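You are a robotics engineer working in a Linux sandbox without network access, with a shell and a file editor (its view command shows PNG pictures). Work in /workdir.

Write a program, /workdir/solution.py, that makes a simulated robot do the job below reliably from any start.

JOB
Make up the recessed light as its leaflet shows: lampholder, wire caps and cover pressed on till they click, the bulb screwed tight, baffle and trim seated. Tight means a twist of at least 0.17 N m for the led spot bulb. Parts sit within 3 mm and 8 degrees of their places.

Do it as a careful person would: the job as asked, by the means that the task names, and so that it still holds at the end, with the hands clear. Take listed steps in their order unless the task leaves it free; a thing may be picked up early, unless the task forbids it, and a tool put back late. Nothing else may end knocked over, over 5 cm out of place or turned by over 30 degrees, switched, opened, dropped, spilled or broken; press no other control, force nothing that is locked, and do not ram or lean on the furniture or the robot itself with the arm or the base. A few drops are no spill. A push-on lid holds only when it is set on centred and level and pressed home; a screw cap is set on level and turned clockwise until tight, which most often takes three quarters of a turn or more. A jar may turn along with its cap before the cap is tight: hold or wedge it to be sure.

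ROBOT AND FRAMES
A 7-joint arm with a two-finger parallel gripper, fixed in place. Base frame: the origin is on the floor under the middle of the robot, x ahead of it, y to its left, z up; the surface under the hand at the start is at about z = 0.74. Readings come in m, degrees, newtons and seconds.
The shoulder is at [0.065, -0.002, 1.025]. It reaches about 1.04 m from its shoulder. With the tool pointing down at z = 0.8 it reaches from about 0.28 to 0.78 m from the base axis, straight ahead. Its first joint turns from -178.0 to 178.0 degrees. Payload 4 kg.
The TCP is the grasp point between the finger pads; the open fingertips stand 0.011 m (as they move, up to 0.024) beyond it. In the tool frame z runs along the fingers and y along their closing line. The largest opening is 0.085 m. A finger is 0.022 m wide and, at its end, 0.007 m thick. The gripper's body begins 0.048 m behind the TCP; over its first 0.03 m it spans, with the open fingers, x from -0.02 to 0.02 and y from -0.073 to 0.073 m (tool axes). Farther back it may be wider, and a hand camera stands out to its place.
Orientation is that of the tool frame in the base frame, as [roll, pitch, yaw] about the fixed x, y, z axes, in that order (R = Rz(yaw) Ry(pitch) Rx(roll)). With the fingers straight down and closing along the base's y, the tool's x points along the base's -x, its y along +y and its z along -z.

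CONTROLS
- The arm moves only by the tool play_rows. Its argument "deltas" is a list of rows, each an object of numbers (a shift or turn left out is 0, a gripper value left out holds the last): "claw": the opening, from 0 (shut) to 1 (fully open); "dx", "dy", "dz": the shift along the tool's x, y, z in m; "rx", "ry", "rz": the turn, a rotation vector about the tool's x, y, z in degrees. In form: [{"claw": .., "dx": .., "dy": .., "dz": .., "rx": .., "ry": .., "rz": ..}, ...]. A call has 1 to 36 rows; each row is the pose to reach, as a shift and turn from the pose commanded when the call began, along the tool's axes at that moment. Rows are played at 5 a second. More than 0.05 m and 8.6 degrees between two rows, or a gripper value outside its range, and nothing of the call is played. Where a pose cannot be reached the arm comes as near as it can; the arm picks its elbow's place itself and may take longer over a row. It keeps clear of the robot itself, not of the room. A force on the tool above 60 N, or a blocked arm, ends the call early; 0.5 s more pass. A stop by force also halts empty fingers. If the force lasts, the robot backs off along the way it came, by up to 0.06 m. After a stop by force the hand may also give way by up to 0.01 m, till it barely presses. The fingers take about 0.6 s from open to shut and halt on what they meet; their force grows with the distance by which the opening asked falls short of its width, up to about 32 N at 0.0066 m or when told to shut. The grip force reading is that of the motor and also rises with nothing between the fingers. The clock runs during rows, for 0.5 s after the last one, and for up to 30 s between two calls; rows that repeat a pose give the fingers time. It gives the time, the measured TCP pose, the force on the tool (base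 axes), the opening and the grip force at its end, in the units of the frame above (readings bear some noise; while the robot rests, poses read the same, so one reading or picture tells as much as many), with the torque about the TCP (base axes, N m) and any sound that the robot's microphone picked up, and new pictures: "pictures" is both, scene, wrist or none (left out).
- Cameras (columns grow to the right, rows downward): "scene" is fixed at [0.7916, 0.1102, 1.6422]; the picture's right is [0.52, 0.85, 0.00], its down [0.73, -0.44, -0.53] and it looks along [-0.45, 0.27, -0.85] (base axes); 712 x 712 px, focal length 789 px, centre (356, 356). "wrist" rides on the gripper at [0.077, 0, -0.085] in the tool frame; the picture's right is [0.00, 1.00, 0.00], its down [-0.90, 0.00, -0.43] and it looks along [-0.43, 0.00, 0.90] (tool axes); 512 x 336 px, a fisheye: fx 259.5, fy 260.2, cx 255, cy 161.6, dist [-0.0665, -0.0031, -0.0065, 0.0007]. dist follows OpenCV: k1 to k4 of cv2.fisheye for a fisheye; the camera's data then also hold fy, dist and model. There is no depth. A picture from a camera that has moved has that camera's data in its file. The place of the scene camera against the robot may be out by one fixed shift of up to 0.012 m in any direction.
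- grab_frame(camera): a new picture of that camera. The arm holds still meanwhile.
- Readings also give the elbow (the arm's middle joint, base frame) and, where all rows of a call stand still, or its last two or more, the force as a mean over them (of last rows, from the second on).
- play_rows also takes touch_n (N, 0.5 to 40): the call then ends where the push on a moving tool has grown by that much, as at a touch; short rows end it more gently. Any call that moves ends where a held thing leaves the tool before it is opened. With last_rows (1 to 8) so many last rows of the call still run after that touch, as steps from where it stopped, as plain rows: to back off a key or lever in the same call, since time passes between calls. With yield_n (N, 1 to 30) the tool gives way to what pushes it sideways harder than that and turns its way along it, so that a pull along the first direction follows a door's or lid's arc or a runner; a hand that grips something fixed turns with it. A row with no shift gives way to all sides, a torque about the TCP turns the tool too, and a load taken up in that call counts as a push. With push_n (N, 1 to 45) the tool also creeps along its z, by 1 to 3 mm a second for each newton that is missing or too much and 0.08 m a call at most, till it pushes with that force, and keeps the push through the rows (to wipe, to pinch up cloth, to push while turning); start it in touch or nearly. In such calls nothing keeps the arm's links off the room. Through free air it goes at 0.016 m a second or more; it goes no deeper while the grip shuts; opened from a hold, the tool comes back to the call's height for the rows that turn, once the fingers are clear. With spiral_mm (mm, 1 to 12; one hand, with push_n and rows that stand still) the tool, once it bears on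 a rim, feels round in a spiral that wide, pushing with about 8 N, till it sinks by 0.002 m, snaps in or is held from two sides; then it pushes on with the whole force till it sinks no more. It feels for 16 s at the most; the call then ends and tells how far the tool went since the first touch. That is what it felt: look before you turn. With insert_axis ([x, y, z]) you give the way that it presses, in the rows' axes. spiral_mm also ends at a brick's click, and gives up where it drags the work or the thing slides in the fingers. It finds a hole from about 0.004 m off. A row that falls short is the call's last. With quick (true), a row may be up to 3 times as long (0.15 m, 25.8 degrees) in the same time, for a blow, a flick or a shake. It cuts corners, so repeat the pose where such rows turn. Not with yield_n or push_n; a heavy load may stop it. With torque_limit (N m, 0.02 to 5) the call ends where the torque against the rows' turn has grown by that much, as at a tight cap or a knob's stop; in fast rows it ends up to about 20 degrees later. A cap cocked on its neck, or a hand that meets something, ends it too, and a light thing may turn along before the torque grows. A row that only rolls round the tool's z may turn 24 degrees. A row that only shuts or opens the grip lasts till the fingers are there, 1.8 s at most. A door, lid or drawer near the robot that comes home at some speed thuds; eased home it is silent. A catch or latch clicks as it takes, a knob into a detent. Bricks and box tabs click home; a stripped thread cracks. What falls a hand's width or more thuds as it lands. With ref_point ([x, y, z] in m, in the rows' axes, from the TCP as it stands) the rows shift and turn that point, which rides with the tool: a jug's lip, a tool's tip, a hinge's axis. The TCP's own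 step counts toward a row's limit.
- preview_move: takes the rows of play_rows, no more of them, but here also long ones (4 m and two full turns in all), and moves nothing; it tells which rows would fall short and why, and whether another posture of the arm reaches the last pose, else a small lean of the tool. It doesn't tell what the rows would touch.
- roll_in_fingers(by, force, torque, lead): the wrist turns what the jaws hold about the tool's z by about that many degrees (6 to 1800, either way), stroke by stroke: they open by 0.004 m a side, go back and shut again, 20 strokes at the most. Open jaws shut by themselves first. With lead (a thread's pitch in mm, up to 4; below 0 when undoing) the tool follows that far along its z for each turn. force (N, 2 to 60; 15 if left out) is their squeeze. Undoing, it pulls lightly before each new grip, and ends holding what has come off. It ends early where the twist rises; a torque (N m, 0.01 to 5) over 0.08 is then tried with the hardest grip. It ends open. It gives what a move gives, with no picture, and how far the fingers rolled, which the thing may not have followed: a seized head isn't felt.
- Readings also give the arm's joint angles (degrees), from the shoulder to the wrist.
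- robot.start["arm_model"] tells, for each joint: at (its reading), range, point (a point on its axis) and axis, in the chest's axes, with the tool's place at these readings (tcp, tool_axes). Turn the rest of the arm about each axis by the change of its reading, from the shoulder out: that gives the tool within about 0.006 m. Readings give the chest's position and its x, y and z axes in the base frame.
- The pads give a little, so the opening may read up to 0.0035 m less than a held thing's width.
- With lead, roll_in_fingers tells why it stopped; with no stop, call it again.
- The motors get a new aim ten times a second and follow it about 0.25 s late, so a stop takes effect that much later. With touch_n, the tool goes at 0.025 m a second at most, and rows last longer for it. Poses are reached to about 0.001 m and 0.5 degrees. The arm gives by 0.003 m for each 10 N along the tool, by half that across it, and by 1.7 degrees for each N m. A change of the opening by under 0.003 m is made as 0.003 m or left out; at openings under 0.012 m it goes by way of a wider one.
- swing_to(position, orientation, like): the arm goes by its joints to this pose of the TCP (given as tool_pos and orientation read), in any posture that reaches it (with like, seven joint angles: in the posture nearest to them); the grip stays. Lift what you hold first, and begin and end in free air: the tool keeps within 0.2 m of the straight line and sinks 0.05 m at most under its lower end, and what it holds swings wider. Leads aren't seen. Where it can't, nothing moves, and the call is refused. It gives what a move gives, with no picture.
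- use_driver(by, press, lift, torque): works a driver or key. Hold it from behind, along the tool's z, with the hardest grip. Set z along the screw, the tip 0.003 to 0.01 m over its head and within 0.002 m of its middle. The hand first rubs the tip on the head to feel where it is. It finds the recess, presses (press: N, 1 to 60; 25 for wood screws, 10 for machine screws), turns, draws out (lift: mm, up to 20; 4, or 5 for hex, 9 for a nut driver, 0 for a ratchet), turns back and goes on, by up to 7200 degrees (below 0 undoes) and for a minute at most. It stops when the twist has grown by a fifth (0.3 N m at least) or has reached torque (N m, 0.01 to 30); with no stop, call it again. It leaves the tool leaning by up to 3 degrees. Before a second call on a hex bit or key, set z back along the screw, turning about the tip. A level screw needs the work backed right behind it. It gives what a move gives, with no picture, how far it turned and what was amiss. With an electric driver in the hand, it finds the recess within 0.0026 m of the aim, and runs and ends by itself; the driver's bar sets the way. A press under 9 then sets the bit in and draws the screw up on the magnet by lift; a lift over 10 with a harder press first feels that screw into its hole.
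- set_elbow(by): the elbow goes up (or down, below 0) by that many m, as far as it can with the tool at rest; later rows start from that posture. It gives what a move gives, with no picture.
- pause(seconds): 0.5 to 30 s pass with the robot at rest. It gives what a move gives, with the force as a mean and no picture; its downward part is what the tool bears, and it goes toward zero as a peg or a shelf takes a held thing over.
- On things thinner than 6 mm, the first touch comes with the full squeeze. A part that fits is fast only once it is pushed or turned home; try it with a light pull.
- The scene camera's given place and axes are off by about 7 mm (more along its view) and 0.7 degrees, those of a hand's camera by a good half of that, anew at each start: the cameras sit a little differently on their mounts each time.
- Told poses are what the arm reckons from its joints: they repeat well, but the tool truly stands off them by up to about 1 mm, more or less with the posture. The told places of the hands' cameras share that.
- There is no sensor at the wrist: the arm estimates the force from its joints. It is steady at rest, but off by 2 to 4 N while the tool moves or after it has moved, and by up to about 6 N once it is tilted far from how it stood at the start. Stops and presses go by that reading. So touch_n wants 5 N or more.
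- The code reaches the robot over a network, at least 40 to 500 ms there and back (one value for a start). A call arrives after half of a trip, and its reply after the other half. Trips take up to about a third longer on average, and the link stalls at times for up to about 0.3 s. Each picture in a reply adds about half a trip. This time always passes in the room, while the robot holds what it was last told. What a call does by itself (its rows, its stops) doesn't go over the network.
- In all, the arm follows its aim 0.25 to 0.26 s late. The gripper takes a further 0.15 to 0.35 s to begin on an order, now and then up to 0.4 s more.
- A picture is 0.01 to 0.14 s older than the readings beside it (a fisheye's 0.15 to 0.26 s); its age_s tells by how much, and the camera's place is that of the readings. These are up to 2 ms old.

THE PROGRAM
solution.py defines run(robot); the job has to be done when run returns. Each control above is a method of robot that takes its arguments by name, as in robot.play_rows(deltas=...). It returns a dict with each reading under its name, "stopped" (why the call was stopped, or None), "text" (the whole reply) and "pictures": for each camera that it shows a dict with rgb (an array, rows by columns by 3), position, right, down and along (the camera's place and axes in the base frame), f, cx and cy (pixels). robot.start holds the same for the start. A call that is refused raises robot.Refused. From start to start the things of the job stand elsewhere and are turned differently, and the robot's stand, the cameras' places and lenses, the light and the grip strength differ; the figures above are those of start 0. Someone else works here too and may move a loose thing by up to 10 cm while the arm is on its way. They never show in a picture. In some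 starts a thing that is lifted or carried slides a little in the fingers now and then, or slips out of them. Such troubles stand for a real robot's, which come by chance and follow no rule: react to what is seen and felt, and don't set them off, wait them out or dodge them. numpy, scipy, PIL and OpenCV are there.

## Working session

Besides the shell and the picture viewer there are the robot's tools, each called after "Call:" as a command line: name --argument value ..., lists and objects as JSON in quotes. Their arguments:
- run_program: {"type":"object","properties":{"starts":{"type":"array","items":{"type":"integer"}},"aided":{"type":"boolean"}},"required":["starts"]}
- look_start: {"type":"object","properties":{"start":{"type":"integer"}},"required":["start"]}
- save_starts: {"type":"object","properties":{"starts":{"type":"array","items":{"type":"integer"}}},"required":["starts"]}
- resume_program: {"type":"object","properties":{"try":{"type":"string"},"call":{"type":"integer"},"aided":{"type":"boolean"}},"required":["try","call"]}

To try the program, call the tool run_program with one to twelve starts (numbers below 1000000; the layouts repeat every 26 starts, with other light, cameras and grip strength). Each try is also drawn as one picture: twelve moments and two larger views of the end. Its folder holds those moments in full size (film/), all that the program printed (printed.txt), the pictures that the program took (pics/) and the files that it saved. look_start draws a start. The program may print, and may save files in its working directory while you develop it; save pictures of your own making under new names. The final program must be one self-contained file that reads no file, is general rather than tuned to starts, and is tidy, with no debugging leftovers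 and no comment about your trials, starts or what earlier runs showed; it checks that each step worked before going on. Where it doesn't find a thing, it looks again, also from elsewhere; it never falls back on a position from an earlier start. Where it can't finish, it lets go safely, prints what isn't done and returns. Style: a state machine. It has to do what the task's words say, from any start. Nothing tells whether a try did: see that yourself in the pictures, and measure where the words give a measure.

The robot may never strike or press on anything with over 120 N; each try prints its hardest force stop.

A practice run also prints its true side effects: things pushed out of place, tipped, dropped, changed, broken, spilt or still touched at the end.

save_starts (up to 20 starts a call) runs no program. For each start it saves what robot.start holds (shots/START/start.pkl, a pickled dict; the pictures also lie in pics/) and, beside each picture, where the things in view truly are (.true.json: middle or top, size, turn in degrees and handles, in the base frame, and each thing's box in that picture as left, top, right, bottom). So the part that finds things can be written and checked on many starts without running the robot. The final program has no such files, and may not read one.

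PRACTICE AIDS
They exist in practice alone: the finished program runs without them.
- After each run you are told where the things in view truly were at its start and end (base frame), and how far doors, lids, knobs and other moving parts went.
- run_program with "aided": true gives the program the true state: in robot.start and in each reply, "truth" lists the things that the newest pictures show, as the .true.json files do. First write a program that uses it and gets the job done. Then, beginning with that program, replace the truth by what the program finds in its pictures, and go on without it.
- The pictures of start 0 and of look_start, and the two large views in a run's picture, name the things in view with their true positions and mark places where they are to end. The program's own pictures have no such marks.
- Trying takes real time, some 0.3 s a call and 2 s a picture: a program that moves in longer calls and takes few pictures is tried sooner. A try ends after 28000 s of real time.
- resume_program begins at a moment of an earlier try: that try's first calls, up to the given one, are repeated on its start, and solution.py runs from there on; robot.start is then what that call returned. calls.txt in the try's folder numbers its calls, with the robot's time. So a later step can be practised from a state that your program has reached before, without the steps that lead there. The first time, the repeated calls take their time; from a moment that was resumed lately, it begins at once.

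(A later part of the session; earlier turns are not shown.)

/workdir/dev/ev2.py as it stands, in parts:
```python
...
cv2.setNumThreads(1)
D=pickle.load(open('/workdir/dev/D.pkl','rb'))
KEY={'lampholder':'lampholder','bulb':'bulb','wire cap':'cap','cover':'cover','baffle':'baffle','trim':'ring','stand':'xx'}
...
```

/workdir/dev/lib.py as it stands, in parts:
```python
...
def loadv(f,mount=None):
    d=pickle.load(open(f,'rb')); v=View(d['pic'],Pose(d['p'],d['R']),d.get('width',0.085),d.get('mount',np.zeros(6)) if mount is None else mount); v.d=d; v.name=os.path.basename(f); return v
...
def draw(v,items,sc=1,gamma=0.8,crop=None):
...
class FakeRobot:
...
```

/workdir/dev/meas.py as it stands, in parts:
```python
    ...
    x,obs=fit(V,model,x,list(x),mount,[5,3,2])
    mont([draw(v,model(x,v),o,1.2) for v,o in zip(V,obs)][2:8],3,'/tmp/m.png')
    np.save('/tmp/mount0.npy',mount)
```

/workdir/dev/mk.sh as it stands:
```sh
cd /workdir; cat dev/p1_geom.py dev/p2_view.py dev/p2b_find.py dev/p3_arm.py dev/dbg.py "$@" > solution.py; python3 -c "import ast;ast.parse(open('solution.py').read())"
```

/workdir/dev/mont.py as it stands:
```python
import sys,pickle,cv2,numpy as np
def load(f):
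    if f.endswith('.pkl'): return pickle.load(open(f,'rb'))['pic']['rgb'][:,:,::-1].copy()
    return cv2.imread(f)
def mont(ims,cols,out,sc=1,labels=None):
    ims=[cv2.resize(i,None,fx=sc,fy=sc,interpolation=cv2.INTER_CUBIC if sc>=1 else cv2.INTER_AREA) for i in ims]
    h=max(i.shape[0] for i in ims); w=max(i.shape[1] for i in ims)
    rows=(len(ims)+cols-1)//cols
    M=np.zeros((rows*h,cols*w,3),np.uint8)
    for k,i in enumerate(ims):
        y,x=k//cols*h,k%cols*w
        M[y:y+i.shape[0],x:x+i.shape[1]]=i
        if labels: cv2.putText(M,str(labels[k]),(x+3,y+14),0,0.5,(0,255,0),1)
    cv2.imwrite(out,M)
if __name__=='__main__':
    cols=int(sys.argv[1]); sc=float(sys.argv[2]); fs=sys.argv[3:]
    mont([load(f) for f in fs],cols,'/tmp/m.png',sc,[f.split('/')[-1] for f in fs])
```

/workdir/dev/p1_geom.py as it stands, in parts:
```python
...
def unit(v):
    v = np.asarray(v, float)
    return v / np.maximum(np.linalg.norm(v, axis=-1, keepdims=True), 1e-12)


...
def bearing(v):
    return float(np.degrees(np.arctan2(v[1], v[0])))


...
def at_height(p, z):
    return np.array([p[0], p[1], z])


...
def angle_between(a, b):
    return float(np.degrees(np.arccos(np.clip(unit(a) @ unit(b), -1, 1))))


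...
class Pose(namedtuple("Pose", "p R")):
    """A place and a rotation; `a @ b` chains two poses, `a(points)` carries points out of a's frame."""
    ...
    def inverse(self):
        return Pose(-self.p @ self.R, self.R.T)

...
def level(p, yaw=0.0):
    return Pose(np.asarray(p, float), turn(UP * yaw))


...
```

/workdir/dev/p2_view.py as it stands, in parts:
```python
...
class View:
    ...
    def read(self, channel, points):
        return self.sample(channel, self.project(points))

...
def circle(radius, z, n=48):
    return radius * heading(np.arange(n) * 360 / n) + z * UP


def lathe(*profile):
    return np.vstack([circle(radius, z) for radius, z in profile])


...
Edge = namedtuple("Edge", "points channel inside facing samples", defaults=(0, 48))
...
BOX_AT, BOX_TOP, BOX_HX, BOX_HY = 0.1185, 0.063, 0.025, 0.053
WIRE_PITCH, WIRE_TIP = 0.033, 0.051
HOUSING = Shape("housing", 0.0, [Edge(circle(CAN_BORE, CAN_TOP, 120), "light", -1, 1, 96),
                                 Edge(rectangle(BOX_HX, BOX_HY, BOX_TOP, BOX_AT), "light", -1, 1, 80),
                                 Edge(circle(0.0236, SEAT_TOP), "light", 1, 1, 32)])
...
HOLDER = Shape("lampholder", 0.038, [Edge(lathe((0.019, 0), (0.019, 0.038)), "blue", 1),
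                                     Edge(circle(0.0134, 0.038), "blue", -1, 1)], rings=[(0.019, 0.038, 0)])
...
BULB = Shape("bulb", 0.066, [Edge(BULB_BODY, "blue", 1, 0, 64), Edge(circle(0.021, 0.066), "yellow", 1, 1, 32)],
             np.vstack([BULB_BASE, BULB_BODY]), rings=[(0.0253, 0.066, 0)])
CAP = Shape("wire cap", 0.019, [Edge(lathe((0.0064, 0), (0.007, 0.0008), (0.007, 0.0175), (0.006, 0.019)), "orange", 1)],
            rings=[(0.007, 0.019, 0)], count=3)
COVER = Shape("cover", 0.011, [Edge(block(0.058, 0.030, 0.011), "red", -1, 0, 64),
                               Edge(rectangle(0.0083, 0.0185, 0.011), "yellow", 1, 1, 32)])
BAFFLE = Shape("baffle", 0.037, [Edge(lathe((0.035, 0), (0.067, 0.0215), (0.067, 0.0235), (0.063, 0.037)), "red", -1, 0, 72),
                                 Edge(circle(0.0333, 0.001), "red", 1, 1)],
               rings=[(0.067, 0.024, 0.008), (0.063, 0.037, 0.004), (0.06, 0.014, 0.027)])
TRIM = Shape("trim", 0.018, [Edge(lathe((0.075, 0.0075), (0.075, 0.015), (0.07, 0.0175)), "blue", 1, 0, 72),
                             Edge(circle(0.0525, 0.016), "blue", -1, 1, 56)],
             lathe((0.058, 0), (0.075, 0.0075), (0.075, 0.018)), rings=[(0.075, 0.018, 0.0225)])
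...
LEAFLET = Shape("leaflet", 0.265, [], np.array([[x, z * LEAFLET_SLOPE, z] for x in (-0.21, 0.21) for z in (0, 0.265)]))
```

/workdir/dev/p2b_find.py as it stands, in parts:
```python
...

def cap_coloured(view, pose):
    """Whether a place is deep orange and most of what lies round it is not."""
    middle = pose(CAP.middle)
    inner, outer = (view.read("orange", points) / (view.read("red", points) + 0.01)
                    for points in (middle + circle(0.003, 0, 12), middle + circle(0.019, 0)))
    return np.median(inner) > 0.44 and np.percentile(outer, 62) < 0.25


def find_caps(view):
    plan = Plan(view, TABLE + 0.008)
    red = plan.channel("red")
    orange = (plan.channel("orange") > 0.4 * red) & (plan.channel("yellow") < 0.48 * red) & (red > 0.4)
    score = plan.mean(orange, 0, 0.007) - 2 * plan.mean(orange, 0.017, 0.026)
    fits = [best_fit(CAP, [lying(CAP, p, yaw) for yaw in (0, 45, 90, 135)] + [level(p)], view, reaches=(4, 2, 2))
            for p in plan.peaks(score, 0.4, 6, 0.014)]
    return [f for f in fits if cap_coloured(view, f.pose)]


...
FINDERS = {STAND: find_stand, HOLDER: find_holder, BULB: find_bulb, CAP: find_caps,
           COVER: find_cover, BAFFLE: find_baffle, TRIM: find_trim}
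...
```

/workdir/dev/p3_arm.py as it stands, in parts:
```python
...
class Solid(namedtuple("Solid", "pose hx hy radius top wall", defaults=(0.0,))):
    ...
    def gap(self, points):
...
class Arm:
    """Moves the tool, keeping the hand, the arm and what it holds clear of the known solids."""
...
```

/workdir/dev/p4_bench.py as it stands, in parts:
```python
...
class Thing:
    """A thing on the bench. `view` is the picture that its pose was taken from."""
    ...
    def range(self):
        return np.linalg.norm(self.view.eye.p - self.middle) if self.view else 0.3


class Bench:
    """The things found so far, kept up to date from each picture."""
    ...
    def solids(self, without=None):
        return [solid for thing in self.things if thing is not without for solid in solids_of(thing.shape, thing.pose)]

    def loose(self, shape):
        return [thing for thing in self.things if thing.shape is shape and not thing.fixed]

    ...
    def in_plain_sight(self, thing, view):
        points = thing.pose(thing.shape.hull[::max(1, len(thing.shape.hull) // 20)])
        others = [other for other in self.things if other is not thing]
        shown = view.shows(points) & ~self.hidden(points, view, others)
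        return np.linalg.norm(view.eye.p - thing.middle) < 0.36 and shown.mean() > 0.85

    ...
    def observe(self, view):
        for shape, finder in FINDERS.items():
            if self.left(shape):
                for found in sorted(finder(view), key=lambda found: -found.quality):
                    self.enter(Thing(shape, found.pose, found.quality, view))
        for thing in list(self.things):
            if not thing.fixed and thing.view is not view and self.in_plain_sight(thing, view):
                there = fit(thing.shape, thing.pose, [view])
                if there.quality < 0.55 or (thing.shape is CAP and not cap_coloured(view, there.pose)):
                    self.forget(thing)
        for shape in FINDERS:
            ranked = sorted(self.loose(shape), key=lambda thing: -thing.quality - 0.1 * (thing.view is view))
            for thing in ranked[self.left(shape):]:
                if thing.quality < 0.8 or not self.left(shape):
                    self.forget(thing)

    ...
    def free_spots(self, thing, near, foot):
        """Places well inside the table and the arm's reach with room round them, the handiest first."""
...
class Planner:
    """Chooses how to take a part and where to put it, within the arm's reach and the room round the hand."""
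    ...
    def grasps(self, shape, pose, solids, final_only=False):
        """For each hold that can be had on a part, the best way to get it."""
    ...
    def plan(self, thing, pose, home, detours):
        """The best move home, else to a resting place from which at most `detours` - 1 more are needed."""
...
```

```bash
cd /workdir; python3 - <<'E'
s=open('dev/p2_view.py').read()
s=s.replace("""Edge(lathe((0.075, 0.0075), (0.075, 0.015), (0.07, 0.0175)), "blue", 1, 0, 72)""","""Edge(lathe((0.0753, 0.0075), (0.0753, 0.0175)), "blue", 1, 0, 72)""")
s=s.replace("""Edge(circle(0.0525, 0.016), "blue", -1, 1, 56)""","""Edge(circle(0.0524, 0.018), "blue", -1, 1, 56)""")
open('dev/p2_view.py','w').write(s)
s=open('dev/p4_bench.py').read()
s=s.replace("np.linalg.norm(view.eye.p - thing.middle) < 0.36 and","np.linalg.norm(view.eye.p - thing.middle) < 0.3 and")
s=s.replace("""                if there.quality < 0.55 or (thing.shape is CAP and not cap_coloured(view, there.pose)):""","""                if there.quality < 0.45 or (thing.shape is CAP and orangeness(view, there.middle) < 0.35):""")
s=s.replace("there.middle","there.pose(CAP.middle)")
open('dev/p4_bench.py','w').write(s)
s=open('dev/p2b_find.py').read()
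old=s[s.index("def cap_coloured"):s.index("def find_caps")]
s=s.replace(old,'''def orangeness(view, middle, radius=0.003, share=50):
    """How deep an orange a circle round a place shows, in all but `share` percent of it at the most."""
    points = middle + circle(radius, 0)
    return np.percentile(view.read("orange", points) / (view.read("red", points) + 0.01), share)


def cap_coloured(view, pose):
    """Whether a place is deep orange and most of what lies round it is not."""
    middle = pose(CAP.middle)
    return orangeness(view, middle) > 0.44 and orangeness(view, middle, 0.019, 62) < 0.25


''')
open('dev/p2b_find.py','w').write(s)
E
time python3 dev/ev2.py
```

```text
0 leaf [ -5.  91. 133.] 1 | 7: | all: sense [12, 13, 5]
1 leaf [  0.  92. 133.] 1 | 7: | all: sense [6, 9, 7]
2 leaf [  2.  95. 133.] 1 | 7: | all: sense [12, 7, 10]
3 leaf [ -2.  95. 133.] 1 | 7: | all: sense [2, 2, 3]
4 leaf [ -6.  94. 133.] -0 | 7: | all: sense [5, 10, 4]
5 leaf [ -1.  92. 133.] 2 | 7: | all: sense [1, 3, 2]
6 leaf [  2.  97. 133.] 0 | 7: | all: sense [12, 9, 13]
7 leaf [ 10.  94. 133.] -1 | 7: | all: sense [3, 4, 6]
8 leaf [  1.  97. 133.] -1 | 7: | all: sense [10, 14, 0]
9 leaf [ -2.  95. 133.] -1 | 7: | all: sense [9, 8, 6]
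10 leaf [ -1.  96. 133.] 1 | 7: | all: sense [18, 7, 18]
11 leaf [ -6.  96. 133.] 1 | 7: | all: sense [4, -1, 11]
12 leaf [ -2.  90. 133.] 2 | 7: | all: sense [11, 7, 3]
13 leaf [  2.  92. 133.] 1 | 7: | all: sense [1, 8, -1]
14 leaf [ -0.  95. 133.] -1 | 7: | all: sense [2, 2, 10]
15 leaf [ -4.  94. 133.] 2 | 7: | all: sense [5, 1, 12]
16 leaf [  2.  91. 133.] 1 | 7: | all: sense [1, 9, 12]
17 leaf [ -2.  95. 133.] -0 | 7: | all: sense [4, 12, 2]
18 leaf [ -5.  95. 133.] 1 | 7: | all: sense [5, 7, 3]
19 leaf [ -1.  93. 133.] -1 | 7: | all: sense [13, 5, 3]
21 leaf [-12.  95. 133.] -2 | 7: | all: sense [8, 5, 10]
22 leaf [ -4.  97. 133.] 1 | 7: | all: sense [3, 5, 4]
23 leaf [  3.  92. 133.] 0 | 7: | all: sense [5, 6, 5]
24 leaf [  5.  93. 133.] 0 | 7: | all: sense [1, 0, 3]
25 leaf [ -1.  94. 133.] 0 | 7: | all: sense [2, 13, 2]
real	1m20.658s
user	2m32.780s
sys	0m2.828s
```

```bash
cd /workdir; cat > dev/ev3.py <<'E'
import sys; sys.path.insert(0,'/workdir/dev')
from lib import *
from multiprocessing import Pool
cv2.setNumThreads(1)
W=pickle.load(open('/workdir/dev/W.pkl','rb'))
SH={s.name:s for s in list(FINDERS)+[HOUSING,LEAFLET]}
def one(w):
    i,things,marks=w
    P={n:Pose(p,R) for n,p,R in things}; H=P['housing']
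    B=Bench(H,P['leaflet']); B.table_marks=marks
    B.things+=[Thing(SH[n],Pose(p,R)) for n,p,R in things if SH[n] in FINDERS]
    a=Arm(FakeRobot(i)); pl=Planner(a,B)
    steps=[(HOLDER,H@level([0,0,0.022])),(BULB,H@level([0,0,0.049]))]+[(CAP,H@level([BOX_AT,k*WIRE_PITCH,0.0405])) for k in (0,-1,1)]+[(COVER,H@level([BOX_AT,0,0.0535],90)),(BAFFLE,H@level([0,0,0.0675])),(TRIM,H@level([0,0,0.097]))]
    s=f'{i:2d}'; t0=time.process_time()
    for sh,home in steps:
        s+=f' | {sh.name[-4:]}'
        for n in range(4):
            a.solids=B.solids()
            opts=[(t,pl.plan(t,t.pose,home,2-min(n,2))) for t in B.loose(sh)]
            opts=[o for o in opts if o[1]]
            if not opts:
                t=B.loose(sh)[0]; s+=f' NONE(r{np.hypot(*(t.middle-a.kin.foot)[:2]):.2f})'; t.pose=home; t.fixed=True; break
            t,m=min(opts,key=lambda o:o[1].cost)
            s+=f' {m.cost:.0f}'+('' if m.grasp.play>0.007 else f'p{m.grasp.play*1000:.0f}')
            t.pose=m.place
            if m.final: t.fixed=True; break
    return s+f' t{time.process_time()-t0:.0f}'
if __name__=='__main__':
    sel=[int(x) for x in sys.argv[1:]]
    for s in Pool(2).imap(one,[w for w in W if not sel or w[0] in sel]): print(s,flush=True)
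E
export OMP_NUM_THREADS=1 OPENBLAS_NUM_THREADS=1; time timeout 550 python3 dev/ev3.py
```

```text
 0 | lder 9 | bulb 3 |  cap 69p5 11 |  cap NONE(r0.58) |  cap NONE(r0.69) | over 29 | ffle 12 | trim 2 t7
 1 | lder 9 | bulb 15 |  cap 90 37 11 |  cap 127p2 44 |  cap NONE(r0.68) | over 16 | ffle 12 | trim 1 t12
 2 | lder 9 | bulb 4 |  cap 72 11 |  cap 136 90 44 |  cap NONE(r0.41) | over 25 | ffle 12 | trim 5 t9
 3 | lder 9 | bulb 12 |  cap 45 11 |  cap 145 82 44 |  cap NONE(r0.70) | over 29 | ffle 12 | trim 1 t11
 4 | lder 9 | bulb 3 |  cap 44 11 |  cap 88 44 |  cap 107 44 | over 17 | ffle 12 | trim 1 t21
 5 | lder 9 | bulb 6 |  cap 45 11 |  cap 89p5 44 |  cap 97 44 | over 49 | ffle 12 | trim 1 t22
 6 | lder 12 | bulb 12 |  cap 93 57 11 |  cap 162 80 44 |  cap NONE(r0.62) | over 16 | ffle 12 | trim 6 t7
 7 | lder 9 | bulb 3 |  cap 66 11 |  cap 134 75 44 |  cap NONE(r0.69) | over 22 | ffle 12 | trim 1 t9
 8 | lder 9 | bulb 9 |  cap 68 11 |  cap 119 69 44 |  cap 150p5 73 44 | over 16 | ffle 19 | trim 1 t16
 9 | lder 9 | bulb 12 |  cap 107 57 11 |  cap NONE(r0.67) |  cap NONE(r0.68) | over 26 | ffle 19 | trim 6 t7
10 | lder 9 | bulb 9 |  cap 72 11 |  cap 140 69 43 |  cap 164 86 43 | over 17 | ffle 12 | trim 1 t13
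11 | lder 9 | bulb 0 |  cap 39 11 |  cap NONE(r0.74) |  cap NONE(r0.71) | over 20 | ffle 12 | trim 2 t7
12 | lder 9 | bulb 25 |  cap 81 37 11 |  cap 129 77 44 |  cap NONE(r0.67) | over NONE(r0.79) | ffle 12 | trim 2 t10
13 | lder 9 | bulb 11 |  cap 100 11 |  cap 156 83 44 |  cap NONE(r0.55) | over 22 | ffle 20 | trim 11 t10
14 | lder 9 | bulb 26 |  cap 76 11 |  cap 154 96 44 |  cap NONE(r0.62) | over 17 | ffle 19 | trim 1 t8
15 | lder 9 | bulb 12 |  cap 56 11 |  cap 150 91 44 |  cap NONE(r0.61) | over 17 | ffle 12 | trim 1 t12
16 | lder 9 | bulb 18 |  cap 50 11 |  cap 149 69 44 |  cap NONE(r0.72) | over 20 | ffle 12 | trim 1 t12
17 | lder 9 | bulb 19 |  cap 55 11 |  cap 149 81 44 |  cap 145 81 44 | over 16 | ffle 12 | trim 2 t16
18 | lder 9 | bulb 31 |  cap 47 11 |  cap 176 97 44 |  cap NONE(r0.71) | over 17 | ffle 12 | trim 6 t14
19 | lder 9 | bulb 6 |  cap 67 11 |  cap 111 44 |  cap NONE(r0.74) | over 17 | ffle 12 | trim 1 t11
21 | lder 9 | bulb 0 |  cap 46 11 |  cap 95 44 |  cap NONE(r0.68) | over 29 | ffle 21 | trim 11 t14
22 | lder 9 | bulb 10 |  cap 38 11 |  cap 71 44 |  cap 116 70 44 | over 20 | ffle 12 | trim 1 t17
23 | lder 39 | bulb 8 |  cap 57 11 |  cap 119p2 44 |  cap NONE(r0.58) | over 16 | ffle 12 | trim 1 t11
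24 | lder 9 | bulb 72 3 |  cap 73p5 11 |  cap 174 81 44 |  cap NONE(r0.62) | over NONE(r0.77) | ffle 12 | trim 1 t11
25 | lder 9 | bulb 15 |  cap 99p2 11 |  cap 172 117 44 |  cap NONE(r0.68) | over 17 | ffle 12 | trim 1 t12
real	2m31.659s
user	4m58.002s
sys	0m0.196s
```

```bash
cd /workdir; cat > /tmp/e.py <<'E'
import sys; sys.path.insert(0,'/workdir/dev')
from ev3 import *
for w in W:
    i,things,marks=w
    P={n:Pose(p,R) for n,p,R in things}; H=P['housing']
    B=Bench(H,P['leaflet']); B.table_marks=marks
    B.things+=[Thing(SH[n],Pose(p,R)) for n,p,R in things if SH[n] in FINDERS and n not in('lampholder','bulb')]
    a=Arm(FakeRobot(i)); pl=Planner(a,B); a.solids=B.solids()
    s=f'{i}'
    for t in B.loose(CAP):
        g=pl.grasps(CAP,t.pose,B.solids(t))
        out=unit(at_height(t.middle-a.kin.foot,0))
        s+=f" | r{np.hypot(*(t.middle-a.kin.foot)[:2]):.2f} out{angle_between(out,t.pose.axis):.0f} "+' '.join(f"{angle_between(-x.tool.axis,t.pose.axis):.0f}:{x.cost:.0f}" for x in g[:3])+f' n{len(g)}'
    print(s, 'spots',[round(c) for _,c in B.free_spots(t,t.pose.p,a.kin.foot)])
E
python3 /tmp/e.py
```

```text
0 | r0.58 out59 75:15 59:17 75:19 n14 | r0.66 out92 45:21 75:22 90:23 n17 | r0.69 out161 90:37 90:47 n2 spots [20, 23, 27, 35, 44, 44]
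1 | r0.49 out155 90:36 90:39 59:41 n12 | r0.68 out33  n0 | r0.43 out173 90:23 120:25 105:25 n7 spots [5, 9, 9, 14, 19, 22]
2 | r0.64 out97 75:15 59:17 75:19 n14 | r0.49 out138 59:14 59:18 52:18 n11 | r0.41 out52 90:53 n1 spots [18, 22, 25, 30, 32, 36]
3 | r0.48 out115 90:32 90:36 90:74 n3 | r0.47 out107 45:2 52:4 45:6 n21 | r0.70 out4 105:25 90:26 90:30 n8 spots [8, 10, 16, 19, 22, 31]
4 | r0.62 out167 45:4 45:6 52:13 n16 | r0.53 out28 59:17 59:17 75:19 n13 | r0.41 out126 59:11 45:11 45:13 n17 spots [8, 10, 11, 17, 20, 22]
5 | r0.49 out135 45:4 59:7 52:8 n17 | r0.43 out100 59:7 52:7 45:9 n17 | r0.47 out104 45:8 45:12 38:12 n13 spots [15, 18, 19, 19, 26, 30]
6 | r0.62 out96  n0 | r0.40 out11 90:49 90:56 90:74 n4 | r0.41 out64 59:7 75:15 75:21 n13 spots [4, 9, 29, 30, 39, 45]
7 | r0.45 out55 120:25 120:25 90:30 n10 | r0.39 out15 52:8 59:11 45:14 n9 | r0.69 out12  n0 spots [27, 27, 31, 40, 41, 41]
8 | r0.44 out136 59:15 59:18 45:19 n20 | r0.39 out157 90:23 120:25 105:25 n9 | r0.65 out161 90:30 90:30 90:36 n5 spots [25, 28, 33, 35, 37, 37]
9 | r0.67 out15 90:26 90:30 105:33 n7 | r0.68 out95 90:45 n1 | r0.40 out135 90:23 75:24 105:25 n17 spots [2, 5, 12, 15, 20, 24]
10 | r0.52 out23 90:26 90:27 105:28 n11 | r0.57 out124 90:44 n1 | r0.52 out170 52:21 90:23 52:23 n13 spots [16, 29, 32, 40, 40, 45]
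11 | r0.45 out101 45:0 52:4 38:6 n18 | r0.74 out56 90:30 90:37 90:38 n3 | r0.71 out5 105:25 n1 spots [19, 21, 21, 25, 25, 31]
12 | r0.44 out6 75:19 90:26 90:30 n6 | r0.65 out62 75:15 75:19 90:23 n13 | r0.67 out68  n0 spots [13, 16, 18, 21, 22, 23]
13 | r0.66 out16 90:26 90:30 105:31 n9 | r0.55 out43  n0 | r0.45 out166 90:23 59:36 105:37 n10 spots [21, 37, 41, 41, 45, 46]
14 | r0.66 out39 90:23 105:25 120:25 n11 | r0.62 out142  n0 | r0.41 out23 45:18 52:20 59:25 n12 spots [23, 32, 34, 39, 41, 41]
15 | r0.61 out52 75:15 75:19 90:23 n8 | r0.68 out99 45:0 52:4 38:4 n19 | r0.61 out42 90:92 n1 spots [21, 22, 30, 30, 32, 32]
16 | r0.72 out166 75:15 59:25 75:31 n8 | r0.51 out45 135:42 n1 | r0.44 out9 52:8 59:11 75:19 n8 spots [6, 10, 10, 14, 16, 18]
17 | r0.64 out144 45:0 52:4 45:4 n15 | r0.39 out173 90:30 90:36 90:36 n5 | r0.40 out162 90:30 90:36 90:36 n6 spots [16, 24, 26, 32, 33, 37]
18 | r0.71 out70 90:23 105:25 120:25 n11 | r0.45 out6 90:26 90:30 90:36 n6 | r0.56 out149 52:4 59:7 52:8 n17 spots [4, 15, 31, 31, 32, 37]
19 | r0.49 out16 59:11 75:19 52:25 n11 | r0.53 out4 75:19 59:26 90:26 n8 | r0.74 out5 105:25 120:34 135:42 n4 spots [11, 11, 25, 28, 29, 39]
21 | r0.48 out67 45:0 52:4 38:4 n20 | r0.57 out62 52:13 52:17 59:19 n19 | r0.68 out45 90:23 105:25 105:25 n8 spots [7, 10, 10, 22, 27, 30]
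22 | r0.60 out108 45:0 52:4 59:7 n17 | r0.59 out44 75:15 75:19 90:23 n15 | r0.62 out137 45:0 52:4 38:4 n15 spots [3, 8, 16, 22, 24, 24]
23 | r0.34 out103 45:4 45:6 52:8 n19 | r0.58 out164  n0 | r0.40 out113 59:30 45:30 52:32 n18 spots [20, 29, 29, 41, 46, 49]
24 | r0.66 out153 90:35 90:39 n2 | r0.61 out134 45:22 52:23 59:25 n16 | r0.62 out43 75:15 75:19 90:23 n13 spots [4, 7, 11, 15, 18, 22]
25 | r0.48 out102 105:25 120:25 135:25 n8 | r0.68 out37 105:25 105:25 120:29 n8 | r0.43 out122 38:40 45:42 45:44 n11 spots [23, 24, 27, 30, 31, 35]
```

```bash
cd /workdir; cat > /tmp/e.py <<'E'
import sys; sys.path.insert(0,'/workdir/dev')
from ev3 import *
D=pickle.load(open('/workdir/dev/D.pkl','rb'))
ims=[]
for w in W:
    i,things,marks=w
    P={n:Pose(p,R) for n,p,R in things}; H=P['housing']
    B=Bench(H,P['leaflet']); B.table_marks=marks
    B.things+=[Thing(SH[n],Pose(p,R)) for n,p,R in things if SH[n] in FINDERS and n not in('lampholder','bulb')]
    a=Arm(FakeRobot(i)); pl=Planner(a,B); a.solids=B.solids()
    for t in B.loose(CAP):
        g=pl.grasps(CAP,t.pose,B.solids(t))
        if len(g)==0 or g[0].cost>50:
            V=[loadv(f,D[i]['mount']) for f in glob.glob(D[i]['dir']+'/v*cap.pkl')]
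            v=min(V,key=lambda v:np.linalg.norm((v.eye.p-t.middle)[:2]))
            im=draw(v,[],2,0.8,(t.middle,170)); cv2.putText(im,f'{i} n{len(g)}',(5,20),0,0.7,(255,0,0),2); ims.append(im)
            l=H.inverse()@t.pose
            print(i,l(CAP.middle),bearing(l.axis),min(s.gap(t.pose(CAP.hull)).min() for s in B.solids(t)))
while len(ims)%5: ims.append(ims[0]*0)
cv2.imwrite('/tmp/m.png',np.vstack([np.hstack(ims[k:k+5]) for k in range(0,len(ims),5)]))
E
python3 /tmp/e.py
```

```text
1 [0.0742 0.0959 0.007 ] 53.62634874330595 0.005431977649859768
2 [ 0.2863 -0.1758  0.007 ] 23.614636783319607 0.009157220324520071
6 [0.0185 0.0911 0.007 ] 30.152006587907366 0.001719765244083571
7 [-0.0312  0.0951  0.007 ] 120.48979266721216 0.004691857533245372
12 [0.1248 0.0919 0.007 ] 154.81249754139193 0.0028750559371201467
13 [ 0.0825 -0.0947  0.007 ] 62.652694288090025 0.004486083387480022
14 [0.1361 0.0948 0.007 ] -123.99970409926603 0.004528014693606738
15 [-0.0555  0.0995  0.007 ] 42.47793855937055 0.009393489100760391
23 [0.0552 0.096  0.007 ] -54.960958478457506 0.005765538599304662
```

View /tmp/m.png

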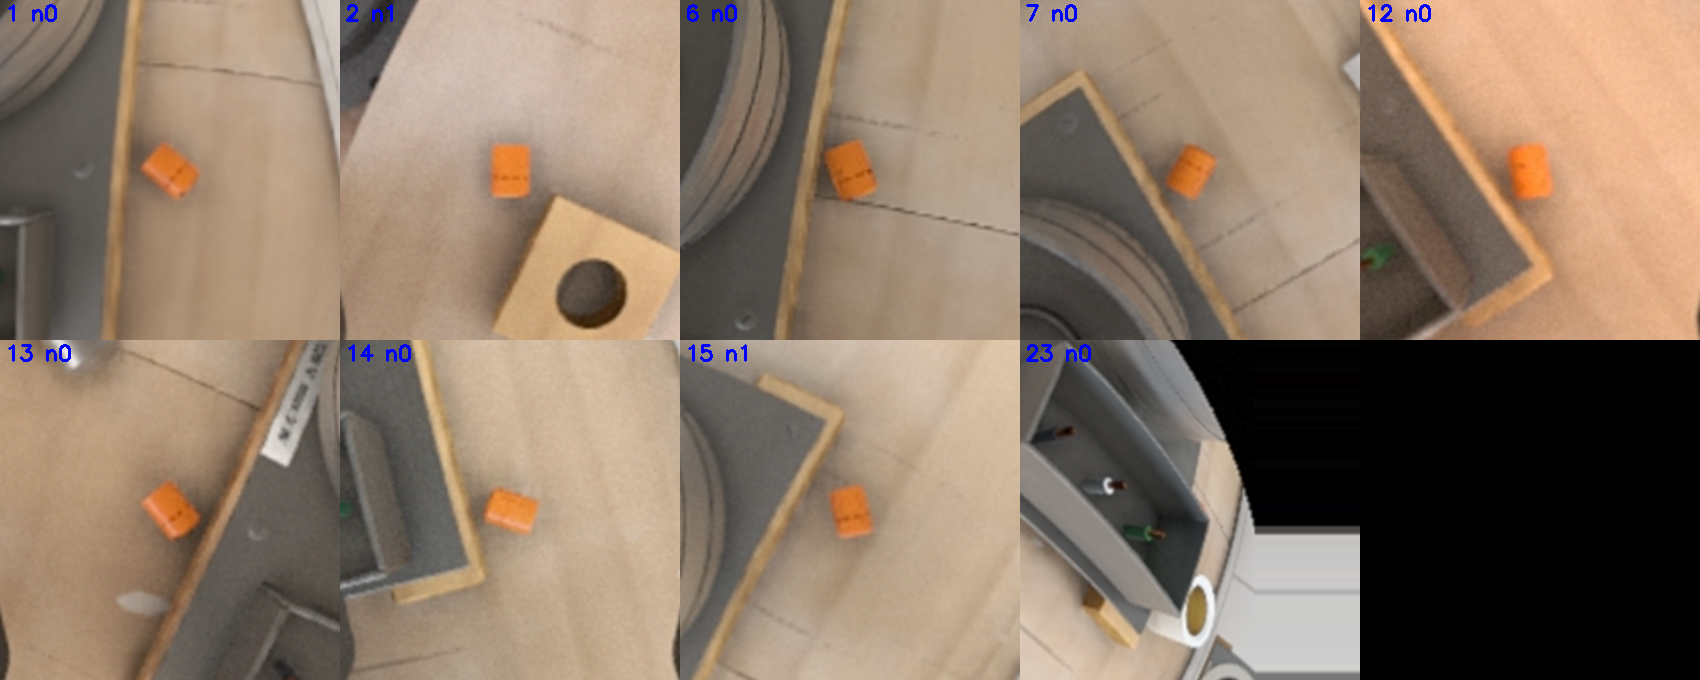

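```bash
cd /workdir; for f in x3 x4 x6 x7 x8 x9; do echo "#### $f"; cat dev/$f.py; done | cut -c1-220
```

```text
#### x3

def run(robot):
    a,H,T=setup(robot,0)
    a.set_opening(0.085)
    p=np.array(T['bulb'][0]['centre'])
    a.travel(a.pick_viewpoint(p,0.2)); v=a.look('bulb')
    f=max(find_bulb(v),key=lambda f:f.quality); B=f.pose
    print(f.quality,B(BULB.middle),B.axis)
    yaw=bearing(B.axis)
    best=[]
    for pitch in (50,40,30,20):
      for flip in (180,):
        R=tool_down(yaw,-pitch)@turn([0,0,flip])
        c=B([0,0,0.055])
        g=Pose(c-R[:,2]*(fingertip(0.05)-0.014),R)
        grip=g.inverse()@B
        goals=[level(at_height(H.p,0.781),y)@grip.inverse() for y in range(0,360,15)]
        m=a.ease(goals)[0]; cl=clearance(hand(0.066),goals,a.solids)
        k=np.argmax(np.minimum(m,25)*(cl>0.003))
        print(pitch,flip,a.ease([g])[0],clearance(hand(0.07),[g],a.solids+[TABLE_TOP]),m[k],cl[k])
        if a.ease([g])[0]>12 and clearance(hand(0.07),[g],a.solids+[TABLE_TOP])>0.002 and m[k]>12: best.append((g,goals[k],grip))
    g,goal,grip=best[0]
    a.travel(g.shifted(-0.07*g.axis)); a.set_opening(0.07); a.look('pre')
    a.settle(g); say(a,'at'); a.look('at')
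    a.set_opening(0); say(a,'shut'); a.look('shut')
    a.go(g.shifted(UP*0.06)); truth_of(a,'bulb')
    a.load=grip(BULB.hull)
    a.travel(goal.shifted(UP*0.06)); 
    a.settle(goal.shifted(UP*0.024)); say(a,'hover'); truth_of(a,'bulb')
    a.line(goal.shifted(-UP*0.008),0.002,touch_n=6); say(a,'touch'); truth_of(a,'bulb')
    a.set_opening(0.066); say(a,'open'); truth_of(a,'bulb')
    a.load=np.zeros((0,3))
    a.go(a.pose.shifted(-0.06*a.pose.axis)); t=truth_of(a,'bulb')[0]
    top=t['centre'][2]+0.033
    g=Pose(at_height(H.p,top-0.017+fingertip(0.05)),tool_down(bearing(H.p-a.kin.foot)))
    a.travel(g.shifted(UP*0.04)); a.look('over'); a.settle(g)
    a.note(robot.roll_in_fingers(by=180,force=20,torque=0.22,lead=3.6)); say(a,'roll'); truth_of(a,'bulb')
#### x4

def run(robot):
    a,H,T=setup(robot,0)
    for k in range(6):
        a.note(robot.roll_in_fingers(by=360,force=20,torque=0.22,lead=3.0)); say(a,'roll'); truth_of(a,'bulb')
        print({k:v for k,v in a.reply.items() if k not in ('text','truth','pictures','chest axes','chest position','elbow','joint angles')})
        if a.reply['fingers rolled']<340: break
    a.go(a.pose.shifted(UP*0.05)); a.look('after')
#### x6

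def run(robot):
    a,H,T=setup(robot,0)
    a.solids+=[Solid(H,0,0,0.026,0.846)]
    # cover
    C=level([0.633,0.527,TABLE],-171)
    a.travel(a.pick_viewpoint(C.p,0.2)); v=a.look('cover'); C=max(find_cover(v),key=lambda f:f.quality).pose
    best=[]
    for fl in (90,270):
      for pitch in (0,15,-15,30,-30):
        R=tool_down(bearing(C.R[:,0])+fl,pitch)
        g=Pose(C.p-R[:,2]*fingertip(0.06),R); g=g.shifted(UP*(TABLE+0.0015-g(hand(0.06))[:,2].min()))
        grip=g.inverse()@C
        for y in (0,180):
            goal=H@level([BOX_AT,0,BOX_TOP-0.009],y)@grip.inverse()
            m=a.ease([g,goal])[0]; cl=clearance(hand(0.066),[goal],a.solids)[0]
            NOTE(fl,pitch,y,m,cl)
            if m.min()>10: best.append((abs(pitch),g,goal,grip))
    _,g,goal,grip=min(best,key=lambda b:b[0]); print('pitch',_)
    a.set_opening(0.075); a.travel(g.shifted(UP*0.05)); a.settle(g); a.look('at'); a.set_opening(0); say(a,'shut')
    a.go(g.shifted(UP*0.06)); truth_of(a,'cover'); a.load=grip(COVER.hull)
    a.travel(goal.shifted(UP*0.05)); a.settle(goal.shifted(UP*0.014)); truth_of(a,'cover')
    a.line(goal.shifted(-UP*0.005),0.0015,touch_n=6); say(a,'touch'); truth_of(a,'cover')
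    for f in (15,30,42):
        a.note(robot.play_rows(deltas=[{}]*6,push_n=f,insert_axis=(a.pose.R.T@-UP).tolist())); say(a,f'push{f}')
    a.set_opening(0.066); a.load=np.zeros((0,3)); a.go(a.pose.shifted(UP*0.06)); truth_of(a,'cover')
    for name,shape,r,z,w,op,gz in (('baffle',BAFFLE,0.0625,0.027,0.003,0.02,0.067),('ring',TRIM,0.0638,0.002,0.0225,0.04,0.090)):
        p=at_height(T[name][0]['centre'],TABLE); side=bearing(a.kin.foot-p) if name=='ring' else bearing(p-a.kin.foot)
        g=Pose(p+r*heading(side)+UP*(z+fingertip(w)),tool_down(side+90))
        grip=g.inverse()@level(p)
        goal=level(H([0,0,gz]),bearing(a.kin.foot-H.p)-side)@grip.inverse()
        a.set_opening(op); a.travel(g.shifted(UP*0.06)); a.look('pre'); a.settle(g); say(a,'at'); a.look('at'); a.set_opening(0); say(a,'shut')
        a.go(g.shifted(UP*0.06)); truth_of(a,name); a.load=grip(shape.hull)
        a.travel(goal.shifted(UP*0.06)); a.settle(goal.shifted(UP*0.03)); truth_of(a,name)
        a.line(goal.shifted(-UP*0.01),0.002,touch_n=6); say(a,'touch'); truth_of(a,name)
        a.set_opening(w+0.012); a.load=np.zeros((0,3)); a.go(a.pose.shifted(UP*0.06)); truth_of(a,name)
    a.travel(a.pick_viewpoint(H([0,0,0.1]),0.22)); a.look('end')
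#### x7

def run(robot):
    a,H,T=setup(robot,0)
    a.solids+=[Solid(H,0,0,0.026,0.846)]
    p=at_height(T['baffle'][0]['centre'],TABLE)
    a.set_opening(0.085)
    for name in ('baffle','ring'):
      p=at_height(T[name][0]['centre'],TABLE)
      a.solids+=[Solid(level(p),0,0,0.075,0.78)]
      for pitch,aim,d in ((-50,0,0.17),(-40,5,0.15),(0,0,0.17)):
        c=[viewpoint(p+UP*0.02,d,y,pitch,aim) for y in range(0,360,15)]
        m=a.ease(c)[0]; cl=clearance(a.body(),c,a.solids+[TABLE_TOP]); k=np.argmax(np.minimum(m,20)+1000*np.minimum(cl,0.012))
        print(name,pitch,m[k],cl[k])
        if m[k]>10 and cl[k]>0.008: a.travel(c[k]); a.look(name)
#### x8

def run(robot):
    a,H,T=setup(robot,0)
    a.solids+=[Solid(H,0,0,0.026,0.846)]
    p=at_height(T['baffle'][0]['centre'],TABLE)
    for r,z in ((0.061,0.027),(0.061,0.027),(0.063,0.0195)):
        side=bearing(p-a.kin.foot)
        g=Pose(p+r*heading(side)+UP*(z+fingertip(0.004)),tool_down(side+90))
        a.set_opening(0.022); a.travel(g.shifted(UP*0.04)); a.settle(g)
        a.set_opening(0); print(z,a.width,a.reply['grip_force'],a.force)
        a.line(g.shifted(UP*0.06)); t=truth_of(a,'baffle')[0]
        if a.reply['stopped']: print('lost')
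        else: a.line(g.shifted(UP*0.001),0.005,touch_n=8)
        a.set_opening(0.022); a.go(g.shifted(UP*0.05)); p=at_height(truth_of(a,'baffle')[0]['centre'],TABLE)
    for name,shape,r,z,w,op,gz in (('baffle',BAFFLE,0.063,0.0195,0.008,0.022,0.0685),('ring',TRIM,0.0638,0.002,0.0225,0.04,0.090)):
        if name=='ring': p=at_height(T[name][0]['centre'],TABLE)
        side=bearing(a.kin.foot-p) if name=='ring' else bearing(p-a.kin.foot)
        g=Pose(p+r*heading(side)+UP*(z+fingertip(w)),tool_down(side+90))
        grip=g.inverse()@level(p)
        goal=level(H([0,0,gz]),bearing(a.kin.foot-H.p)-side)@grip.inverse()
        a.set_opening(op); a.travel(g.shifted(UP*0.06)); a.settle(g); a.set_opening(0); say(a,'shut')
        a.go(g.shifted(UP*0.06),0.008); truth_of(a,name); a.load=grip(shape.hull)
        a.travel(goal.shifted(UP*0.06)); a.settle(goal.shifted(UP*0.03)); truth_of(a,name)
        a.line(goal.shifted(-UP*0.01),0.002,touch_n=6); say(a,'touch'); truth_of(a,name)
        a.set_opening(w+0.012); a.load=np.zeros((0,3)); a.go(a.pose.shifted(UP*0.06)); truth_of(a,name)
    a.travel(a.pick_viewpoint(H([0,0,0.1]),0.22)); a.look('end')
#### x9

def run(robot):
    a,H,T=setup(robot,0)
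    a.solids+=[Solid(H,0,0,0.075,0.856)]
    a.set_opening(0)
    for side in (240,60):
        g=Pose(H.p+0.061*heading(side)+UP*(0.115+0.024),tool_down(side+90))
        a.travel(g.shifted(UP*0.02)); a.line(g.shifted(-UP*0.01),0.002,touch_n=6); say(a,'touch')
        a.note(robot.play_rows(deltas=[{}]*10,push_n=30)); say(a,'push')
        a.go(g.shifted(UP*0.05)); truth_of(a,'ring'); truth_of(a,'baffle')
    a.set_opening(0.085)
    c=[viewpoint(H([0,0,0.1]),0.2,y,-62,5) for y in range(0,360,15)]
    m=a.ease(c)[0]; cl=clearance(a.body(),c,a.solids+[TABLE_TOP]); k=np.argmax(np.minimum(m,20)+1000*np.minimum(cl,0.02))
    a.travel(c[k]); a.look('side')
```

```bash
cd /workdir; for r in 013 015 016 017; do echo "### $r"; cut -c1-260 runs/${r}_start0/printed.txt | head -24; done
```

```text
### 013
roll t: 134.3 | p: [0.3602, 0.5195, 0.8593] | force: [-1.9, 2.4, 1.7] | mean force: [-2.0, 2.37, 1.67] | torque: [-0.28, -0.37, 0.06] | width: 0.0737 | force: 0.1 | fingers rolled: 360.0 | strokes: 3
   truth [([0.36, 0.52, 0.817], 0, -1.0)]
{'stopped': None, 't': 134.3, 'tool_pos': [0.3602, 0.5195, 0.8593], 'orientation': [179.8, 0.2, -119.9], 'force': [-1.9, 2.4, 1.7], 'mean force': [-2.0, 2.37, 1.67], 'torque': [-0.28, -0.37, 0.06], 'grip_width': 0.0737, 'grip_force': 0.1, 'fingers rolled': 360
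roll t: 167.4 | p: [0.3598, 0.5204, 0.8562] | force: [-0.6, 1.6, 3.4] | mean force: [-0.5, 1.61, 3.35] | torque: [-0.21, 0.02, 0.14] | width: 0.0737 | force: 0.0 | fingers rolled: 360.0 | strokes: 3
   truth [([0.36, 0.52, 0.813], 0, -1.0)]
{'stopped': None, 't': 167.4, 'tool_pos': [0.3598, 0.5204, 0.8562], 'orientation': [-179.6, 0.5, -120.1], 'force': [-0.6, 1.6, 3.4], 'mean force': [-0.5, 1.61, 3.35], 'torque': [-0.21, 0.02, 0.14], 'grip_width': 0.0737, 'grip_force': 0.0, 'fingers rolled': 360
roll t: 194.9 | p: [0.3604, 0.5197, 0.8546] | force: [0.1, -0.2, 0.8] | mean force: [-0.07, -0.08, 0.93] | torque: [0.04, -0.03, 0.06] | width: 0.0733 | force: 0.2 | fingers rolled: 143.0 | strokes: 3 | stopped: the twist at the wrist rose to the torque asked 
   truth [([0.36, 0.52, 0.812], 0, -173.0)]
{'stopped': 'the twist at the wrist rose to the torque asked for', 't': 194.9, 'tool_pos': [0.3604, 0.5197, 0.8546], 'orientation': [-179.8, 0.1, -52.0], 'force': [0.1, -0.2, 0.8], 'mean force': [-0.07, -0.08, 0.93], 'torque': [0.04, -0.03, 0.06], 'grip_width'
### 015
pitch 30
shut t: 217.9 | p: [0.6341, 0.5174, 0.7646] | force: [-3.1, -0.3, 1.2] | mean force: [-2.62, -0.37, 1.1] | torque: [0.02, -0.68, -0.06] | width: 0.0601 | force: 31.8
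   truth [([0.631, 0.528, 0.807], 0, -171.0)]
   truth [([0.478, 0.52, 0.814], 1, -180.0)]
touch t: 229.2 | p: [0.4787, 0.51, 0.8192] | force: [-1.7, 0.3, 3.1] | torque: [-0.13, -0.43, -0.02] | width: 0.0601 | force: 31.5 | stopped in row 15: the force on the tool changed by as much as was asked; the commanded pose now lies on the row's line, as far
   truth [([0.478, 0.52, 0.8], 0, -180.0)]
push15 t: 231.2 | p: [0.4785, 0.5105, 0.8188] | force: [-4.9, -3.7, 14.8] | mean force: [-4.29, -2.98, 12.19] | torque: [-0.12, -0.31, 0.0] | width: 0.0601 | force: 31.8
push30 t: 233.0 | p: [0.4784, 0.5114, 0.8125] | force: [-8.0, -8.0, 25.7] | mean force: [-7.8, -7.43, 23.58] | torque: [0.15, -0.26, -0.14] | width: 0.0601 | force: 31.4 | heard: snap
push42 t: 234.9 | p: [0.4783, 0.5123, 0.8083] | force: [-10.7, -8.1, 40.2] | mean force: [-9.86, -8.54, 35.67] | torque: [-0.06, 0.76, 0.19] | width: 0.0601 | force: 31.9
   truth [([0.478, 0.52, 0.799], 0, -180.0)]
at t: 248.1 | p: [0.2196, 0.4327, 0.791] | force: [-1.5, -1.4, 1.7] | torque: [0.19, -0.21, 0.04] | width: 0.0205 | force: 0.1
shut t: 249.6 | p: [0.2197, 0.4328, 0.7912] | force: [-1.4, -1.2, 1.7] | mean force: [-1.42, -1.34, 1.67] | torque: [0.19, -0.24, 0.04] | width: 0.004 | force: 27.7
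Traceback (most recent call last):
  File "solution.py", line 912, in run
    a.go(g.shifted(UP*0.06)); truth_of(a,name); a.load=grip(shape.hull)
    ~~~~^^^^^^^^^^^^^^^^^^^^
  File "solution.py", line 736, in go
    raise Fault("a move was stopped: " + self.reply["stopped"])
<run_path>.Fault: a move was stopped: stopped in row 4: the held thing left the tool; the commanded pose is now the measured one
### 016
baffle -50 33.13244554458652 0.011415923405199813
baffle -40 45.66207782183727 0.022747249715409756
baffle 0 31.587096346155022 0.03
ring -50 24.097631417840887 0.011415923405199813
ring -40 20.81248877496978 0.022747249715409756
ring 0 58.1270696057008 0.03
### 017
0.027 0.004 28.0 [-1.1  1.2  1.1]
   truth [([0.199, 0.375, 0.763], 0, -52.0)]
   truth [([0.199, 0.375, 0.773], 0, -52.0)]
   truth [([0.199, 0.374, 0.799], 0, -52.0)]
   truth [([0.198, 0.374, 0.839], 0, -52.0)]
   0.004 [-0.6  0.8 -0.3] [-0.15, -0.16, 0.04]
   truth [([0.198, 0.375, 0.758], 0, -51.0)]
0.0245 0.004 27.5 [-2.1  2.2  2.3]
   truth [([0.199, 0.375, 0.763], 0, -51.0)]
   truth [([0.198, 0.376, 0.774], 1, -52.0)]
   truth [([0.198, 0.375, 0.799], 0, -51.0)]
   truth [([0.198, 0.375, 0.838], 0, -51.0)]
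   0.004 [-0.9  1.   1.1] [-0.06, -0.16, 0.15]
   truth [([0.199, 0.375, 0.758], 0, -51.0)]
0.021 0.0079 31.5 [-2.1  0.1  0.8]
   truth [([0.198, 0.376, 0.764], 1, -52.0)]
   truth [([0.199, 0.376, 0.774], 1, -52.0)]
   truth [([0.198, 0.376, 0.799], 1, -52.0)]
   truth [([0.198, 0.375, 0.839], 1, -52.0)]
   0.0079 [-1.5  2.   0.6] [-0.33, -0.22, 0.0]
   truth [([0.198, 0.376, 0.758], 0, -52.0)]
0.018 0.0079 31.8 [-2.3  0.9  0.5]
   truth [([0.196, 0.378, 0.762], 1, -53.0)]
   truth [([0.198, 0.376, 0.773], 0, -52.0)]
```

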